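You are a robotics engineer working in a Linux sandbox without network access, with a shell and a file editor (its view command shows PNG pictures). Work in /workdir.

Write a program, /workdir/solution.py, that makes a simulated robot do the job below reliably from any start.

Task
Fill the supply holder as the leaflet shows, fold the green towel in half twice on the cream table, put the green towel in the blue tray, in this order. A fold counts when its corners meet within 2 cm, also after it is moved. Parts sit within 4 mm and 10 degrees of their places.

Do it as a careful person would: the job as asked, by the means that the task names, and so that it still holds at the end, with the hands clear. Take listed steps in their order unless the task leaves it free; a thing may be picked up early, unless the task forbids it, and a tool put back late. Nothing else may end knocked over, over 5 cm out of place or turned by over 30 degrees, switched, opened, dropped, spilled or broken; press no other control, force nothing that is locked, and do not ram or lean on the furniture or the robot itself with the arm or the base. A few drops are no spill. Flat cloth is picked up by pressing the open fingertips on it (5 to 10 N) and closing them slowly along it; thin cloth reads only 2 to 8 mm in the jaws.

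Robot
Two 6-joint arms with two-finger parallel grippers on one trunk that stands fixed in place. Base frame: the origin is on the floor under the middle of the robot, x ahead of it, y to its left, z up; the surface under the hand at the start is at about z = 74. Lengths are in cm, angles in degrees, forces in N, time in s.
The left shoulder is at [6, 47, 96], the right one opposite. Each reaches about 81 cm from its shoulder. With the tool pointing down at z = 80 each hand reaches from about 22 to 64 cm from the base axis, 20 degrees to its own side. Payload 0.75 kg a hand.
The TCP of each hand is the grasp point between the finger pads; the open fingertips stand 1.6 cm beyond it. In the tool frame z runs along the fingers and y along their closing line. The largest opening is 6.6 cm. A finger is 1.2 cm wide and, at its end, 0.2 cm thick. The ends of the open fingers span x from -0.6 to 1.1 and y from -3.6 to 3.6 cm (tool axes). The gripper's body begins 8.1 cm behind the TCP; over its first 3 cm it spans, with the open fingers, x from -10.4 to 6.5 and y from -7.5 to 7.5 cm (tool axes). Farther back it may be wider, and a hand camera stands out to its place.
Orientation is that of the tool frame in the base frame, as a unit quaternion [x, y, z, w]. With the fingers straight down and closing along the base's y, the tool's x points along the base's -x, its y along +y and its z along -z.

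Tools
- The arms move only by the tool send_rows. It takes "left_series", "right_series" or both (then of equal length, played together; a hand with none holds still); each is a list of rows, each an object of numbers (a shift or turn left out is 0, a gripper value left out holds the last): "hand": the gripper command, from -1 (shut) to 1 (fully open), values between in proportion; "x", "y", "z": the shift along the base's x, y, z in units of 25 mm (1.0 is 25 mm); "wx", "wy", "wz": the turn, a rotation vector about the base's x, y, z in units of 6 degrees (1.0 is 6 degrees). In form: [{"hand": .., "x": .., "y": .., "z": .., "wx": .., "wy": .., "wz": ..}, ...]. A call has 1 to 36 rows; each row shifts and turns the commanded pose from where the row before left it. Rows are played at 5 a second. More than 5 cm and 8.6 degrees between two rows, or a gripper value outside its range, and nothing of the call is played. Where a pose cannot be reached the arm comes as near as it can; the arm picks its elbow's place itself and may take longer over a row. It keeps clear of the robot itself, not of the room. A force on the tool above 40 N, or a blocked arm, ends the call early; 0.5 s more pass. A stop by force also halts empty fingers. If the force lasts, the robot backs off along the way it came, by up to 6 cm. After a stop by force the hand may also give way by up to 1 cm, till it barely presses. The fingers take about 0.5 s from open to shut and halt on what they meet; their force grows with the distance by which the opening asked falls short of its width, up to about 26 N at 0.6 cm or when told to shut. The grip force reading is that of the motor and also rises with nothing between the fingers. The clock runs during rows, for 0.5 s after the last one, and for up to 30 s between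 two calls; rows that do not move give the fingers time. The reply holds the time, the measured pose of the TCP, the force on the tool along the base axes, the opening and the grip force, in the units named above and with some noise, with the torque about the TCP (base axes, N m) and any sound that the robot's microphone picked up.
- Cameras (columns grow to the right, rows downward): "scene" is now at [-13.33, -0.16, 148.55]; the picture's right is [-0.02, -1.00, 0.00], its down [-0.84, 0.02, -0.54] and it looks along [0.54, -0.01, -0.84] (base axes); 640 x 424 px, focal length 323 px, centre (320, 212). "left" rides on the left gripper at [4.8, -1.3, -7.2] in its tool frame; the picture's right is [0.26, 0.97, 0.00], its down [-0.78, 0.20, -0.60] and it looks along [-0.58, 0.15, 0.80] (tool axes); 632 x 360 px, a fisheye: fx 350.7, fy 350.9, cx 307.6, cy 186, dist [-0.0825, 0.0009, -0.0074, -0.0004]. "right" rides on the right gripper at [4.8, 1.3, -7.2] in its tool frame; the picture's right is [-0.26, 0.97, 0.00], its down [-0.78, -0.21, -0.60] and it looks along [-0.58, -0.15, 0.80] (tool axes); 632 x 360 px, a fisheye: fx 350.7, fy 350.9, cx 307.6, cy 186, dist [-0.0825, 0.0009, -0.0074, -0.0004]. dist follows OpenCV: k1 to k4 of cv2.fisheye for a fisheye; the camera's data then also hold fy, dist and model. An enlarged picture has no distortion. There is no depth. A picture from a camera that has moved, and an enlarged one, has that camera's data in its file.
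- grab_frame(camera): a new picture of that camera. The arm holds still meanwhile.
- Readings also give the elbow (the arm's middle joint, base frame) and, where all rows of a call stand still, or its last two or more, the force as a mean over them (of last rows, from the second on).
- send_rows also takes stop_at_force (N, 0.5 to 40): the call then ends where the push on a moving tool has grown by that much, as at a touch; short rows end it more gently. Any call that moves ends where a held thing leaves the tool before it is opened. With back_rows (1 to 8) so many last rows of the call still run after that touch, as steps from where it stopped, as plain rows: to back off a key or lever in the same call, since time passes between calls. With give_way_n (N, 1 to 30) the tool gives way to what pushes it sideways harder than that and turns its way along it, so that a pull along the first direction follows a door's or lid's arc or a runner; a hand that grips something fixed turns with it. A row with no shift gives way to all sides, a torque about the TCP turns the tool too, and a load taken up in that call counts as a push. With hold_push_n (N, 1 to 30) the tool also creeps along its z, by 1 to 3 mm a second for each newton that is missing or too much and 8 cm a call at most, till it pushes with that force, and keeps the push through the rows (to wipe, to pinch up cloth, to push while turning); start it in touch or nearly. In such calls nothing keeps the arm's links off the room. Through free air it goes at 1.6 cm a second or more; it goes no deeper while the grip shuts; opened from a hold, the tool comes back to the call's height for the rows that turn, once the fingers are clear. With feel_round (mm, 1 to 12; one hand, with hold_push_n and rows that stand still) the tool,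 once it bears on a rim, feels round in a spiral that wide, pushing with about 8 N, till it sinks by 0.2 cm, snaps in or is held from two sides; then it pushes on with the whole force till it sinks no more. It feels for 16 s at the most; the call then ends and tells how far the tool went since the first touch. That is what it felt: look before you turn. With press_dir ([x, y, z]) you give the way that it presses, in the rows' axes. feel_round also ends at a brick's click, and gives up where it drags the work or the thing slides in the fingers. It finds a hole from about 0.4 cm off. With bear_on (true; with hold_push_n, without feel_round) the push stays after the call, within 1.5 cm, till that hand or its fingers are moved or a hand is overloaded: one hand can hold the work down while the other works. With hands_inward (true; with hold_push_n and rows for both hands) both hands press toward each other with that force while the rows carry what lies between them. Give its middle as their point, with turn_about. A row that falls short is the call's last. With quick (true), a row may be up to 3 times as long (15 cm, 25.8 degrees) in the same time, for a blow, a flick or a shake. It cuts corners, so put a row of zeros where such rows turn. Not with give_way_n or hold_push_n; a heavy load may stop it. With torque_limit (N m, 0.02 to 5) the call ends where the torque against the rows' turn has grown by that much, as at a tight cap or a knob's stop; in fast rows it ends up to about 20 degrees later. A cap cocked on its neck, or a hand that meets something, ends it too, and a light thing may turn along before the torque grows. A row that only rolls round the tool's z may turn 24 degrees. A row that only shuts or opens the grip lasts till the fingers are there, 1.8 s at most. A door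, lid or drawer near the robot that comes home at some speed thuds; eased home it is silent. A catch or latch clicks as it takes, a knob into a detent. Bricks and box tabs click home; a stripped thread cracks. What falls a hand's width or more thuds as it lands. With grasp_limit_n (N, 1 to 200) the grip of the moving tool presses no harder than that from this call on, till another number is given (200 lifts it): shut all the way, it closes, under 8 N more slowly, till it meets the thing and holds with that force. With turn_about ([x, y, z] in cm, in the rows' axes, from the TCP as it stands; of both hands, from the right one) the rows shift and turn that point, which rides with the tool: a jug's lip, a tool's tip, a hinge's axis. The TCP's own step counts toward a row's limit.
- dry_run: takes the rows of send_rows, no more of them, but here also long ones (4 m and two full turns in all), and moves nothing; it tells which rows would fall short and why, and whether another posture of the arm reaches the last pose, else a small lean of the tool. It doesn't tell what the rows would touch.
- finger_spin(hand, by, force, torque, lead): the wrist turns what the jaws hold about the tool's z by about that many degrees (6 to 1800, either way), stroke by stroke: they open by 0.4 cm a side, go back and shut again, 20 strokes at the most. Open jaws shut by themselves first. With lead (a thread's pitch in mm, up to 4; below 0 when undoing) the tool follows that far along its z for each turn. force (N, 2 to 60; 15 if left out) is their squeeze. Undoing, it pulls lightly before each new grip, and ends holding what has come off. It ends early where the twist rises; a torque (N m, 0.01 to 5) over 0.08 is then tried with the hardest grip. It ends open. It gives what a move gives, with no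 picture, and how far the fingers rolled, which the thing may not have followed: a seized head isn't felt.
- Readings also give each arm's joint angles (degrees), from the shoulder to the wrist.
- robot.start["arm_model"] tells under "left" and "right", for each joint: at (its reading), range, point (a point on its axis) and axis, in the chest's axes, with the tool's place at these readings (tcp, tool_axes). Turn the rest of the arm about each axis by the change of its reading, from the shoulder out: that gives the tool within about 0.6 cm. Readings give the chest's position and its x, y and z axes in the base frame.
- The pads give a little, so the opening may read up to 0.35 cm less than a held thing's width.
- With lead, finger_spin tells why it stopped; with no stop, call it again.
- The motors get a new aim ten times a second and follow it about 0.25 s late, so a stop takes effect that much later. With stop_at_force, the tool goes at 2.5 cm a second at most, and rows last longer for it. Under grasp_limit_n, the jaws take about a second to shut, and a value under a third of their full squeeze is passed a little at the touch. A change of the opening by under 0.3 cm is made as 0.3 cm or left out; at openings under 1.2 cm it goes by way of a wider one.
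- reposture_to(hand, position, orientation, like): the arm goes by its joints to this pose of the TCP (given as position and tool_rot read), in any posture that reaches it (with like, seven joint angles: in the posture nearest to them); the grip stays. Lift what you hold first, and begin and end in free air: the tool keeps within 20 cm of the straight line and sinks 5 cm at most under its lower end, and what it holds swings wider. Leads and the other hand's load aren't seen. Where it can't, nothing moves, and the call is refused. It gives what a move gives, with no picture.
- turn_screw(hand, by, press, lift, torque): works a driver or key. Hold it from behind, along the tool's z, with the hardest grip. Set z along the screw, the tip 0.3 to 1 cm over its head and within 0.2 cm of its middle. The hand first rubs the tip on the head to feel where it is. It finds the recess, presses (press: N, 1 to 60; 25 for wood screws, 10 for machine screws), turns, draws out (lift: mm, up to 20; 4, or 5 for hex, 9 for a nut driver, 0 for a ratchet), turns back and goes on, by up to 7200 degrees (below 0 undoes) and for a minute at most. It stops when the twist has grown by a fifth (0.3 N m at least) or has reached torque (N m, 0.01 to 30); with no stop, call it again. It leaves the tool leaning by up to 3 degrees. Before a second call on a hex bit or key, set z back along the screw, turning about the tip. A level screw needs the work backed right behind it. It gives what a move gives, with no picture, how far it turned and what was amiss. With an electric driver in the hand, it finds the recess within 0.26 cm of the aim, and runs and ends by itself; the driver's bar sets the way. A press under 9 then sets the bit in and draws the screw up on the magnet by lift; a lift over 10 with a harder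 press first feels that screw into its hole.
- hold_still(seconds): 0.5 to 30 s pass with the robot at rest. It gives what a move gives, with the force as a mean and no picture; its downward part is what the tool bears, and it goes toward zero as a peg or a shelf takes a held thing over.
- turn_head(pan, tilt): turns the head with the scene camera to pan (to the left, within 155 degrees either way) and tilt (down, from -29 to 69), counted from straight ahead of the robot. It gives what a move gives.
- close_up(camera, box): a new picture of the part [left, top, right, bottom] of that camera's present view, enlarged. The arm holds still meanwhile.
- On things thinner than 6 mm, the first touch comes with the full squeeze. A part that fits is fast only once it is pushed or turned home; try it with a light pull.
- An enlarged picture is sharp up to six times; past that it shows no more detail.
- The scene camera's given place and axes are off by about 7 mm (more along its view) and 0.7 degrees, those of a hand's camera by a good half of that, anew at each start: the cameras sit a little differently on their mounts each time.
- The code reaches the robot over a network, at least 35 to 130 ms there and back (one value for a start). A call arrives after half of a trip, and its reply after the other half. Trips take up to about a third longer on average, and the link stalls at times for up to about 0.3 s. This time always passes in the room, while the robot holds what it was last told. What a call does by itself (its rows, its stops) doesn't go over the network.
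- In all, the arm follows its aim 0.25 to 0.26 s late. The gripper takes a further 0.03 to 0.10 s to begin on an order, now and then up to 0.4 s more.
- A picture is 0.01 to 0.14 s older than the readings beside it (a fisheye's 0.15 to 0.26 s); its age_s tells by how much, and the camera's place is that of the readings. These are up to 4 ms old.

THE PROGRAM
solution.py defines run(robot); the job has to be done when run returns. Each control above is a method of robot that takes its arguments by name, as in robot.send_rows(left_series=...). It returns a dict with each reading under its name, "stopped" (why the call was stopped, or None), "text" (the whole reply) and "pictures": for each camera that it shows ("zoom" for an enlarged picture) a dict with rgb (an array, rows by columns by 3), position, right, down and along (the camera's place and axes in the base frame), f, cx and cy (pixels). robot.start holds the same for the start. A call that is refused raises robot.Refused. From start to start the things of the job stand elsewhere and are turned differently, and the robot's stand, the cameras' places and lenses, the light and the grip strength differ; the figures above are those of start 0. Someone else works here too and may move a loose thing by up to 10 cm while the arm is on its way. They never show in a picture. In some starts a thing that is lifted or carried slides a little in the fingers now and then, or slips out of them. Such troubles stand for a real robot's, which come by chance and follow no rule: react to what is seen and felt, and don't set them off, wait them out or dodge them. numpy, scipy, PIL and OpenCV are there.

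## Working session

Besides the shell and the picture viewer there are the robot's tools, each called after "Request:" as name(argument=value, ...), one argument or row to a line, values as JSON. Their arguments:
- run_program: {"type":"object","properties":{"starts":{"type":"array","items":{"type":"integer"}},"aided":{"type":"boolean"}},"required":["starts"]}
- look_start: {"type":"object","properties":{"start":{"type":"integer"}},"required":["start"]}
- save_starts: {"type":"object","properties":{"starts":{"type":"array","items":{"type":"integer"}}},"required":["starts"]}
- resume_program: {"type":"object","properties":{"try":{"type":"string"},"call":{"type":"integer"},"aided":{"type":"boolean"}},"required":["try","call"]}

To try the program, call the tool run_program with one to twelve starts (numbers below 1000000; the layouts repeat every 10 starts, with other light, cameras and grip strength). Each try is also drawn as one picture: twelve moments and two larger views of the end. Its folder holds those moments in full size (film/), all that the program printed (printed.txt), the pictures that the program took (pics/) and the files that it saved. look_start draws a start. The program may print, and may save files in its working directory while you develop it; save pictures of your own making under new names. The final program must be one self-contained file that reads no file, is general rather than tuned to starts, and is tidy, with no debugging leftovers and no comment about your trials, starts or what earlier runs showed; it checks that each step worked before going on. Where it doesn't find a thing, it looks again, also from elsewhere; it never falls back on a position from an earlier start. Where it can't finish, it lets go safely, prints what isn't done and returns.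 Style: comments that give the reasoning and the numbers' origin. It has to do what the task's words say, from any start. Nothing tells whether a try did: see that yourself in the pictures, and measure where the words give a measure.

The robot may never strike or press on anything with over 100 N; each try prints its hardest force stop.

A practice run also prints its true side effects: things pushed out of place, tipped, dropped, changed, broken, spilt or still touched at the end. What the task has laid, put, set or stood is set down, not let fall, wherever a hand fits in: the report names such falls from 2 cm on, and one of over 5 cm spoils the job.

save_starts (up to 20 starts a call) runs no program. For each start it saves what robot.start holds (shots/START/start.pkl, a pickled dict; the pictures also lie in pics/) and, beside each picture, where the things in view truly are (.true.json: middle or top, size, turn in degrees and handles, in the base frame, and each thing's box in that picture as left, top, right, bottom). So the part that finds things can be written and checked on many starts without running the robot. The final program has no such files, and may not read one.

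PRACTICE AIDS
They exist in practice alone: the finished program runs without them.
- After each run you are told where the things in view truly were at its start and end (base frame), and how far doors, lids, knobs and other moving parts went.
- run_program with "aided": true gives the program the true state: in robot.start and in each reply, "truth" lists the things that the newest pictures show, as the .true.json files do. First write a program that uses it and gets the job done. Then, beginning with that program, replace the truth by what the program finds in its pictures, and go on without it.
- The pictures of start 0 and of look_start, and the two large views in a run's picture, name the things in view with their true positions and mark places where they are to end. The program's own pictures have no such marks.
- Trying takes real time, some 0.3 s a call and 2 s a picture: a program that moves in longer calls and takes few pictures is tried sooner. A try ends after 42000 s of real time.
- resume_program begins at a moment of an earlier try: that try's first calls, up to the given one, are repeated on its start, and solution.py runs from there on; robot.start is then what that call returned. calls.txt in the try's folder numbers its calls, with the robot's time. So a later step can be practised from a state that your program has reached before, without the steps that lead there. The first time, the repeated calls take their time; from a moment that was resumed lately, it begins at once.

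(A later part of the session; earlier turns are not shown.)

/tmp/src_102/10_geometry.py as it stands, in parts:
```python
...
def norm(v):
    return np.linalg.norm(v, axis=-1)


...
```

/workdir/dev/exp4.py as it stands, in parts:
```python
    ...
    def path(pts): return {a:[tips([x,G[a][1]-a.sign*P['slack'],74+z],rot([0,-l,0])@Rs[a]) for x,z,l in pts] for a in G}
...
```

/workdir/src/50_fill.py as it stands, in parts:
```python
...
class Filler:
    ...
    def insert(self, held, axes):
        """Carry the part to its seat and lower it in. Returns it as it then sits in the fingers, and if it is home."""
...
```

Request:
run_program(
  starts=[450,451,452,453,454,455,456,457,458,459],
)

```text
start 450: the program ran to its end; ended at 424 s after 315 calls; force stops 0; side effects: none; picture: runs/103_start450/film.png
truly, at the start (base frame, cm): green wire spool middle [43.4, 43.2, 75.5], turned -92.0 degrees; red wire spool middle [40.3, 54.5, 75.5], turned -176.0 degrees; black wire spool middle [36.3, 27.5, 75.5], turned -26.0 degrees; glue bottle middle [49.8, 50.3, 77.9], turned -51.0 degrees; blue fuse jar middle [36.3, 34.7, 76.1], turned -118.0 degrees; yellow grease pot middle [34.6, 42.6, 75.6], turned 12.0 degrees; green towel middle [42.1, 2.2, 74.1], its own corners [[26.1, 21.8, 74.1], [29.5, -18.2, 74.1], [57.2, -16.9, 74.1], [53.8, 23.1, 74.1]], 100% lying open; cream table top [60.0, 1.5, 74.0], turned -90.0 degrees; towel tray top [45.0, -33.0, 74.4], turned -90.0 degrees; blue tray middle [45.0, -33.0, 75.7], turned -90.0 degrees; leaflet middle [75.4, 29.7, 87.3], turned -102.0 degrees
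truly, at the end (base frame, cm): green wire spool middle [58.3, 28.8, 76.3], turned -93.0 degrees; red wire spool middle [58.3, 43.2, 76.3], turned -176.0 degrees; black wire spool middle [58.3, 35.9, 76.3], turned 14.0 degrees; glue bottle middle [52.0, 43.2, 78.7], turned -53.0 degrees; blue fuse jar middle [51.9, 36.0, 76.9], turned -119.0 degrees; yellow grease pot middle [51.8, 28.9, 76.4], turned 11.0 degrees; green towel middle [42.5, -34.8, 75.2], its own corners [[35.7, -25.6, 74.7], [36.0, -25.5, 74.9], [35.6, -25.6, 75.3], [35.9, -26.4, 74.5]], 25% lying open; cream table top [60.0, 1.5, 74.0], turned -90.0 degrees; towel tray top [45.0, -33.0, 74.4], turned -90.0 degrees; blue tray middle [45.0, -33.0, 75.7], turned -90.0 degrees
Setback: the fuse jar is no longer where it was.
All done.

start 451: the program ran to its end; ended at 419 s after 310 calls; force stops 0; side effects: none; picture: runs/103_start451/film.png
truly, at the start (base frame, cm): green wire spool middle [42.2, 47.9, 75.5], turned -106.0 degrees; red wire spool middle [43.5, 39.5, 75.5], turned 169.0 degrees; black wire spool middle [41.1, 29.8, 75.5], turned 156.0 degrees; glue bottle middle [32.7, 34.9, 77.9], turned -107.0 degrees; blue fuse jar middle [29.2, 43.0, 76.1], turned 176.0 degrees; yellow grease pot middle [32.2, 53.2, 75.6], turned 138.0 degrees; green towel middle [50.4, 0.6, 74.1], its own corners [[35.0, 20.7, 74.1], [37.2, -19.4, 74.1], [64.9, -18.9, 74.1], [62.7, 21.1, 74.1]], 100% lying open; cream table top [60.0, 1.5, 74.0], turned -90.0 degrees; towel tray top [45.0, -33.0, 74.4], turned -90.0 degrees; leaflet middle [76.0, 32.2, 87.3], turned -95.0 degrees
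truly, at the end (base frame, cm): green wire spool middle [58.3, 28.8, 76.3], turned -105.0 degrees; red wire spool middle [58.3, 43.2, 76.3], turned 168.0 degrees; black wire spool middle [58.2, 35.9, 76.3], turned 155.0 degrees; glue bottle middle [52.0, 43.1, 78.7], turned -104.0 degrees; blue fuse jar middle [51.8, 35.9, 76.9], turned 174.0 degrees; yellow grease pot middle [51.9, 28.8, 76.4], turned 137.0 degrees; green towel middle [42.7, -34.5, 75.1], its own corners [[36.8, -24.1, 74.6], [36.7, -24.7, 74.9], [36.0, -25.8, 75.1], [36.9, -25.5, 74.5]], 25% lying open; cream table top [60.0, 1.5, 74.0], turned -90.0 degrees; towel tray top [45.0, -33.0, 74.4], turned -90.0 degrees; blue tray middle [45.0, -33.0, 75.7], turned -90.0 degrees
All done.

start 452: the program ran to its end; ended at 428 s after 313 calls; force stops 0; side effects: none; picture: runs/103_start452/film.png
truly, at the start (base frame, cm): green wire spool middle [55.9, 51.4, 75.5], turned 69.0 degrees; red wire spool middle [49.5, 28.3, 75.5], turned -66.0 degrees; black wire spool middle [38.4, 42.5, 75.5], turned -151.0 degrees; glue bottle middle [38.4, 33.8, 77.9], turned 66.0 degrees; blue fuse jar middle [33.7, 53.8, 76.1], turned 80.0 degrees; yellow grease pot middle [43.2, 53.1, 75.6], turned -28.0 degrees; green towel middle [51.9, 0.5, 74.1], its own corners [[34.6, 18.9, 74.1], [40.8, -20.7, 74.1], [68.3, -17.5, 74.1], [62.1, 22.1, 74.1]], 100% lying open; cream table top [65.0, 1.5, 74.0], turned -90.0 degrees; towel tray top [50.0, -33.0, 74.4], turned -90.0 degrees
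truly, at the end (base frame, cm): green wire spool middle [63.3, 28.8, 76.3], turned 70.0 degrees; red wire spool middle [63.3, 43.3, 76.3], turned -68.0 degrees; black wire spool middle [63.1, 36.0, 76.3], turned -152.0 degrees; glue bottle middle [57.0, 43.2, 78.7], turned 65.0 degrees; blue fuse jar middle [57.0, 35.9, 76.9], turned 79.0 degrees; yellow grease pot middle [56.8, 28.9, 76.4], turned -31.0 degrees; green towel middle [47.2, -34.7, 75.2], its own corners [[41.9, -24.3, 74.6], [41.8, -24.7, 74.9], [42.1, -24.5, 75.4], [41.8, -25.7, 74.5]], 25% lying open; cream table top [65.0, 1.5, 74.0], turned -90.0 degrees; towel tray top [50.0, -33.0, 74.4], turned -90.0 degrees
All done.

start 453: the program ran to its end; ended at 454 s after 316 calls; force stops 0; side effects: none; picture: runs/103_start453/film.png
truly, at the start (base frame, cm): green wire spool middle [32.6, 54.3, 75.5], turned -175.0 degrees; red wire spool middle [37.7, 35.2, 75.5], turned -91.0 degrees; black wire spool middle [39.2, 27.9, 75.5], turned 89.0 degrees; glue bottle middle [47.2, 51.1, 77.9], turned -42.0 degrees; blue fuse jar middle [44.4, 42.1, 76.1], turned -132.0 degrees; yellow grease pot middle [30.3, 42.2, 75.6], turned -99.0 degrees; green towel middle [46.2, -1.3, 74.1], its own corners [[30.3, 18.4, 74.1], [33.5, -21.6, 74.1], [61.2, -20.5, 74.1], [58.0, 19.5, 74.1]], 100% lying open; cream table top [60.0, 1.5, 74.0], turned -90.0 degrees; towel tray top [45.0, -33.0, 74.4], turned -90.0 degrees; blue tray middle [45.0, -33.0, 75.7], turned -90.0 degrees; leaflet middle [75.7, 21.2, 87.3], turned -91.0 degrees
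truly, at the end (base frame, cm): green wire spool middle [58.3, 28.8, 76.3], turned -175.0 degrees; red wire spool middle [58.3, 43.2, 76.3], turned -73.0 degrees; black wire spool middle [58.2, 36.0, 76.3], turned 89.0 degrees; glue bottle middle [52.0, 43.1, 78.7], turned -42.0 degrees; blue fuse jar middle [52.0, 36.0, 76.9], turned -131.0 degrees; yellow grease pot middle [51.8, 28.9, 76.4], turned -98.0 degrees; green towel middle [43.1, -34.7, 75.2], its own corners [[37.6, -24.3, 74.5], [37.3, -24.6, 74.8], [36.4, -26.0, 75.0], [37.5, -25.8, 74.5]], 25% lying open; cream table top [60.0, 1.5, 74.0], turned -90.0 degrees; towel tray top [45.0, -33.0, 74.4], turned -90.0 degrees; blue tray middle [45.0, -33.0, 75.7], turned -90.0 degrees
Setback: the fuse jar is no longer where it was.
All done.

start 454: the program ran to its end; ended at 482 s after 362 calls; force stops 0; side effects: none; picture: runs/103_start454/film.png
truly, at the start (base frame, cm): green wire spool middle [44.1, 29.9, 75.5], turned 84.0 degrees; red wire spool middle [34.8, 27.6, 75.5], turned 148.0 degrees; black wire spool middle [34.0, 43.8, 75.5], turned 72.0 degrees; glue bottle middle [42.9, 53.7, 77.9], turned -149.0 degrees; blue fuse jar middle [55.1, 51.4, 76.1], turned 86.0 degrees; yellow grease pot middle [30.4, 36.1, 75.6], turned 148.0 degrees; green towel middle [47.6, -1.1, 74.1], its own corners [[31.8, 18.6, 74.1], [34.8, -21.4, 74.1], [62.5, -20.4, 74.1], [59.5, 19.6, 74.1]], 100% lying open; cream table top [60.0, 1.5, 74.0], turned -90.0 degrees; towel tray top [45.0, -33.0, 74.4], turned -90.0 degrees; blue tray middle [45.0, -33.0, 75.7], turned -90.0 degrees
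truly, at the end (base frame, cm): green wire spool middle [58.3, 28.8, 76.3], turned 82.0 degrees; red wire spool middle [58.2, 43.2, 76.3], turned 147.0 degrees; black wire spool middle [58.3, 36.0, 76.3], turned 73.0 degrees; glue bottle middle [52.0, 43.2, 78.7], turned -149.0 degrees; blue fuse jar middle [52.0, 35.9, 76.9], turned 86.0 degrees; yellow grease pot middle [51.9, 28.9, 76.4], turned 150.0 degrees; green towel middle [41.7, -35.2, 75.1], its own corners [[36.6, -24.2, 74.5], [35.9, -26.1, 74.9], [35.9, -26.0, 75.4], [36.2, -26.4, 74.5]], 25% lying open; cream table top [60.0, 1.5, 74.0], turned -90.0 degrees; towel tray top [45.0, -33.0, 74.4], turned -90.0 degrees; blue tray middle [45.0, -33.0, 75.7], turned -90.0 degrees
Setback: the towel is not in the fingers.
All done.

start 455: the program ran to its end; ended at 416 s after 307 calls; force stops 0; side effects: none; picture: runs/103_start455/film.png
truly, at the start (base frame, cm): green wire spool middle [48.8, 53.8, 75.5], turned -96.0 degrees; red wire spool middle [43.6, 30.4, 75.5], turned 112.0 degrees; black wire spool middle [36.6, 29.2, 75.5], turned -179.0 degrees; glue bottle middle [39.0, 47.2, 77.9], turned -130.0 degrees; blue fuse jar middle [27.7, 30.0, 76.1], turned -71.0 degrees; yellow grease pot middle [38.2, 39.0, 75.6], turned 31.0 degrees; green towel middle [50.7, 0.0, 74.1], its own corners [[35.8, 20.4, 74.1], [37.0, -19.7, 74.1], [64.7, -19.9, 74.1], [63.5, 20.2, 74.1]], 100% lying open; cream table top [60.0, 1.5, 74.0], turned -90.0 degrees; towel tray top [45.0, -33.0, 74.4], turned -90.0 degrees; blue tray middle [45.0, -33.0, 75.7], turned -90.0 degrees
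truly, at the end (base frame, cm): green wire spool middle [58.3, 28.7, 76.3], turned -98.0 degrees; red wire spool middle [58.3, 43.2, 76.3], turned 112.0 degrees; black wire spool middle [58.3, 35.9, 76.3], turned 179.0 degrees; glue bottle middle [52.0, 43.2, 78.7], turned -131.0 degrees; blue fuse jar middle [52.0, 36.0, 76.9], turned -71.0 degrees; yellow grease pot middle [51.9, 28.9, 76.4], turned 32.0 degrees; green towel middle [43.4, -34.5, 75.1], its own corners [[38.2, -24.6, 74.5], [38.4, -24.9, 74.8], [38.7, -24.7, 75.5], [38.0, -26.3, 74.5]], 22% lying open; cream table top [60.0, 1.5, 74.0], turned -90.0 degrees; towel tray top [45.0, -33.0, 74.4], turned -90.0 degrees; blue tray middle [45.0, -33.0, 75.7], turned -90.0 degrees
All done.

start 456: the program ran to its end; ended at 422 s after 300 calls; force stops 0; side effects: none; picture: runs/103_start456/film.png
truly, at the start (base frame, cm): green wire spool middle [37.5, 50.0, 75.5], turned 9.0 degrees; red wire spool middle [33.7, 41.1, 75.5], turned 110.0 degrees; black wire spool middle [39.0, 30.3, 75.5], turned -22.0 degrees; glue bottle middle [30.3, 33.9, 77.9], turned 122.0 degrees; blue fuse jar middle [26.6, 51.8, 76.1], turned -160.0 degrees; yellow grease pot middle [26.1, 41.6, 75.6], turned 119.0 degrees; green towel middle [43.9, 1.6, 74.1], its own corners [[30.1, 22.7, 74.1], [29.3, -17.4, 74.1], [57.0, -19.0, 74.1], [57.8, 21.1, 74.1]], 100% lying open; cream table top [55.0, 1.5, 74.0], turned -90.0 degrees; towel tray top [40.0, -33.0, 74.4], turned -90.0 degrees; leaflet middle [71.9, 22.1, 87.3], turned -93.0 degrees; blue tray middle [40.0, -33.0, 75.7], turned -90.0 degrees
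truly, at the end (base frame, cm): green wire spool middle [53.3, 28.7, 76.3], turned 10.0 degrees; red wire spool middle [53.3, 43.2, 76.3], turned 108.0 degrees; black wire spool middle [53.3, 36.0, 76.3], turned -22.0 degrees; glue bottle middle [47.0, 43.2, 78.7], turned 122.0 degrees; blue fuse jar middle [46.8, 36.0, 76.9], turned -160.0 degrees; yellow grease pot middle [46.9, 28.9, 76.4], turned 120.0 degrees; green towel middle [41.4, -34.7, 75.1], its own corners [[35.5, -24.5, 74.7], [35.8, -24.9, 74.8], [34.6, -26.7, 75.3], [35.7, -25.3, 74.5]], 24% lying open; cream table top [55.0, 1.5, 74.0], turned -90.0 degrees; towel tray top [40.0, -33.0, 74.4], turned -90.0 degrees; blue tray middle [40.0, -33.0, 75.7], turned -90.0 degrees
All done.

start 457: the program ran to its end; ended at 441 s after 306 calls; force stops 0; side effects: none; picture: runs/103_start457/film.png
truly, at the start (base frame, cm): green wire spool middle [46.6, 47.5, 75.5], turned 171.0 degrees; red wire spool middle [42.5, 29.1, 75.5], turned -100.0 degrees; black wire spool middle [51.5, 30.7, 75.5], turned -166.0 degrees; glue bottle middle [49.1, 37.0, 77.9], turned -175.0 degrees; blue fuse jar middle [42.7, 37.4, 76.1], turned 32.0 degrees; yellow grease pot middle [62.8, 51.9, 75.6], turned 32.0 degrees; green towel middle [52.9, -1.1, 74.1], its own corners [[37.2, 18.7, 74.1], [40.0, -21.3, 74.1], [67.7, -20.4, 74.1], [64.9, 19.6, 74.1]], 100% lying open; cream table top [70.0, 1.5, 74.0], turned -90.0 degrees; towel tray top [55.0, -33.0, 74.4], turned -90.0 degrees; blue tray middle [55.0, -33.0, 75.7], turned -90.0 degrees
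truly, at the end (base frame, cm): green wire spool middle [68.2, 28.7, 76.3], turned 170.0 degrees; red wire spool middle [68.3, 43.2, 76.3], turned -101.0 degrees; black wire spool middle [68.3, 36.0, 76.3], turned -128.0 degrees; glue bottle middle [62.0, 43.1, 78.7], turned -175.0 degrees; blue fuse jar middle [61.9, 36.0, 76.9], turned 32.0 degrees; yellow grease pot middle [62.0, 28.7, 76.4], turned 33.0 degrees; green towel middle [52.9, -35.5, 75.3], its own corners [[47.7, -24.8, 74.6], [47.9, -25.2, 74.8], [46.7, -26.8, 75.5], [48.2, -25.8, 74.5]], 23% lying open; cream table top [70.0, 1.5, 74.0], turned -90.0 degrees; towel tray top [55.0, -33.0, 74.4], turned -90.0 degrees
All done.

start 458: the program ran to its end; ended at 404 s after 304 calls; force stops 0; side effects: none; picture: runs/103_start458/film.png
truly, at the start (base frame, cm): green wire spool middle [39.6, 51.2, 75.5], turned 84.0 degrees; red wire spool middle [38.2, 42.1, 75.5], turned 133.0 degrees; black wire spool middle [41.4, 32.9, 75.5], turned 86.0 degrees; glue bottle middle [31.3, 30.3, 77.9], turned 83.0 degrees; blue fuse jar middle [29.2, 47.0, 76.1], turned -40.0 degrees; yellow grease pot middle [50.5, 53.5, 75.6], turned 106.0 degrees; green towel middle [48.8, 1.0, 74.1], its own corners [[30.9, 18.9, 74.1], [38.4, -20.6, 74.1], [65.8, -16.5, 74.1], [58.3, 22.9, 74.1]], 100% lying open; cream table top [60.0, 1.5, 74.0], turned -90.0 degrees; towel tray top [45.0, -33.0, 74.4], turned -90.0 degrees; blue tray middle [45.0, -33.0, 75.7], turned -90.0 degrees
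truly, at the end (base frame, cm): green wire spool middle [58.3, 28.8, 76.3], turned 84.0 degrees; red wire spool middle [58.3, 43.2, 76.3], turned 132.0 degrees; black wire spool middle [58.3, 36.0, 76.3], turned 86.0 degrees; glue bottle middle [52.0, 43.3, 78.7], turned 82.0 degrees; blue fuse jar middle [51.8, 36.0, 76.9], turned -41.0 degrees; yellow grease pot middle [51.8, 28.9, 76.4], turned 104.0 degrees; green towel middle [42.1, -34.4, 75.1], its own corners [[37.2, -24.4, 74.6], [36.7, -26.1, 74.8], [36.6, -26.0, 75.0], [37.3, -25.9, 74.5]], 21% lying open; cream table top [60.0, 1.5, 74.0], turned -90.0 degrees; towel tray top [45.0, -33.0, 74.4], turned -90.0 degrees; blue tray middle [45.0, -33.0, 75.7], turned -90.0 degrees
All done.

start 459: the program ran to its end; ended at 422 s after 317 calls; force stops 0; side effects: none; picture: runs/103_start459/film.png
truly, at the start (base frame, cm): green wire spool middle [34.6, 45.2, 75.5], turned -155.0 degrees; red wire spool middle [45.6, 41.2, 75.5], turned 103.0 degrees; black wire spool middle [43.0, 30.3, 75.5], turned 171.0 degrees; glue bottle middle [30.0, 38.4, 77.9], turned 22.0 degrees; blue fuse jar middle [39.7, 55.8, 76.1], turned 141.0 degrees; yellow grease pot middle [34.4, 28.7, 75.6], turned -28.0 degrees; green towel middle [44.9, -0.4, 74.1], its own corners [[27.9, 18.3, 74.1], [33.4, -21.4, 74.1], [60.9, -18.7, 74.1], [55.5, 21.0, 74.1]], 100% lying open; cream table top [60.0, 1.5, 74.0], turned -90.0 degrees; towel tray top [45.0, -33.0, 74.4], turned -90.0 degrees; leaflet middle [80.1, 25.4, 87.3], turned -93.0 degrees
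truly, at the end (base frame, cm): green wire spool middle [58.3, 28.8, 76.3], turned -156.0 degrees; red wire spool middle [58.2, 43.1, 76.3], turned 102.0 degrees; black wire spool middle [58.3, 36.1, 76.3], turned 170.0 degrees; glue bottle middle [52.0, 43.2, 78.7], turned 20.0 degrees; blue fuse jar middle [52.0, 36.0, 76.9], turned 141.0 degrees; yellow grease pot middle [51.9, 28.8, 76.4], turned -28.0 degrees; green towel middle [43.1, -35.2, 75.2], its own corners [[38.3, -24.5, 74.5], [38.2, -24.9, 74.8], [38.1, -25.0, 75.4], [38.2, -26.2, 74.5]], 24% lying open; cream table top [60.0, 1.5, 74.0], turned -90.0 degrees; towel tray top [45.0, -33.0, 74.4], turned -90.0 degrees; blue tray middle [45.0, -33.0, 75.7], turned -90.0 degrees
All done.
```

```bash
cd /workdir && cat > dev/corners.py <<'E'
import numpy as np,itertools,sys,json
def show(D):
    for s,c in D.items():
        c=np.array(c); d=lambda i,j:np.linalg.norm(c[i]-c[j]); h=lambda i,j:np.linalg.norm((c[i]-c[j])[:2])
        P=[(0,3),(1,2),(0,1),(3,2),(0,2),(1,3)]
        print(s,'3D',' '.join('%d%d:%.2f'%(i,j,d(i,j)) for i,j in P),'| max %.2f'%max(d(*p) for p in P),'level max %.2f'%max(h(*p) for p in P), 'rel y',(c[:,1]-c[0,1]).round(1),'x',(c[:,0]-c[0,0]).round(1))
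E
python3 - <<'E'
import sys; sys.path.insert(0,'dev')
from corners import show
show({450:[[35.7, -25.6, 74.7], [36.0, -25.5, 74.9], [35.6, -25.6, 75.3], [35.9, -26.4, 74.5]],
451:[[36.8, -24.1, 74.6], [36.7, -24.7, 74.9], [36.0, -25.8, 75.1], [36.9, -25.5, 74.5]],
452:[[41.9, -24.3, 74.6], [41.8, -24.7, 74.9], [42.1, -24.5, 75.4], [41.8, -25.7, 74.5]],
453:[[37.6, -24.3, 74.5], [37.3, -24.6, 74.8], [36.4, -26.0, 75.0], [37.5, -25.8, 74.5]],
454:[[36.6, -24.2, 74.5], [35.9, -26.1, 74.9], [35.9, -26.0, 75.4], [36.2, -26.4, 74.5]],
455:[[38.2, -24.6, 74.5], [38.4, -24.9, 74.8], [38.7, -24.7, 75.5], [38.0, -26.3, 74.5]],
456:[[35.5, -24.5, 74.7], [35.8, -24.9, 74.8], [34.6, -26.7, 75.3], [35.7, -25.3, 74.5]],
457:[[47.7, -24.8, 74.6], [47.9, -25.2, 74.8], [46.7, -26.8, 75.5], [48.2, -25.8, 74.5]],
458:[[37.2, -24.4, 74.6], [36.7, -26.1, 74.8], [36.6, -26.0, 75.0], [37.3, -25.9, 74.5]],
459:[[38.3, -24.5, 74.5], [38.2, -24.9, 74.8], [38.1, -25.0, 75.4], [38.2, -26.2, 74.5]]})
E
```

```text
450 3D 03:0.85 12:0.57 01:0.37 32:1.17 02:0.61 13:0.99 | max 1.17 level max 0.91 rel y [ 0.   0.1  0.  -0.8] x [ 0.   0.3 -0.1  0.2]
451 3D 03:1.41 12:1.32 01:0.68 32:1.12 02:1.94 13:0.92 | max 1.94 level max 1.88 rel y [ 0.  -0.6 -1.7 -1.4] x [ 0.  -0.1 -0.8  0.1]
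452 3D 03:1.41 12:0.62 01:0.51 32:1.53 02:0.85 13:1.08 | max 1.53 level max 1.40 rel y [ 0.  -0.4 -0.2 -1.4] x [ 0.  -0.1  0.2 -0.1]
453 3D 03:1.50 12:1.68 01:0.52 32:1.22 02:2.14 13:1.25 | max 2.14 level max 2.08 rel y [ 0.  -0.3 -1.7 -1.5] x [ 0.  -0.3 -1.2 -0.1]
454 3D 03:2.24 12:0.51 01:2.06 32:1.03 02:2.13 13:0.58 | max 2.24 level max 2.24 rel y [ 0.  -1.9 -1.8 -2.2] x [ 0.  -0.7 -0.7 -0.4]
455 3D 03:1.71 12:0.79 01:0.47 32:2.01 02:1.12 13:1.49 | max 2.01 level max 1.75 rel y [ 0.  -0.3 -0.1 -1.7] x [ 0.   0.2  0.5 -0.2]
456 3D 03:0.85 12:2.22 01:0.51 32:1.95 02:2.45 13:0.51 | max 2.45 level max 2.38 rel y [ 0.  -0.4 -2.2 -0.8] x [ 0.   0.3 -0.9  0.2]
457 3D 03:1.12 12:2.12 01:0.49 32:2.06 02:2.41 13:0.73 | max 2.41 level max 2.24 rel y [ 0.  -0.4 -2.  -1. ] x [ 0.   0.2 -1.   0.5]
458 3D 03:1.51 12:0.24 01:1.78 32:0.87 02:1.75 13:0.70 | max 1.78 level max 1.77 rel y [ 0.  -1.7 -1.6 -1.5] x [ 0.  -0.5 -0.6  0.1]
459 3D 03:1.70 12:0.62 01:0.51 32:1.50 02:1.05 13:1.33 | max 1.70 level max 1.70 rel y [ 0.  -0.4 -0.5 -1.7] x [ 0.  -0.1 -0.2 -0.1]
```

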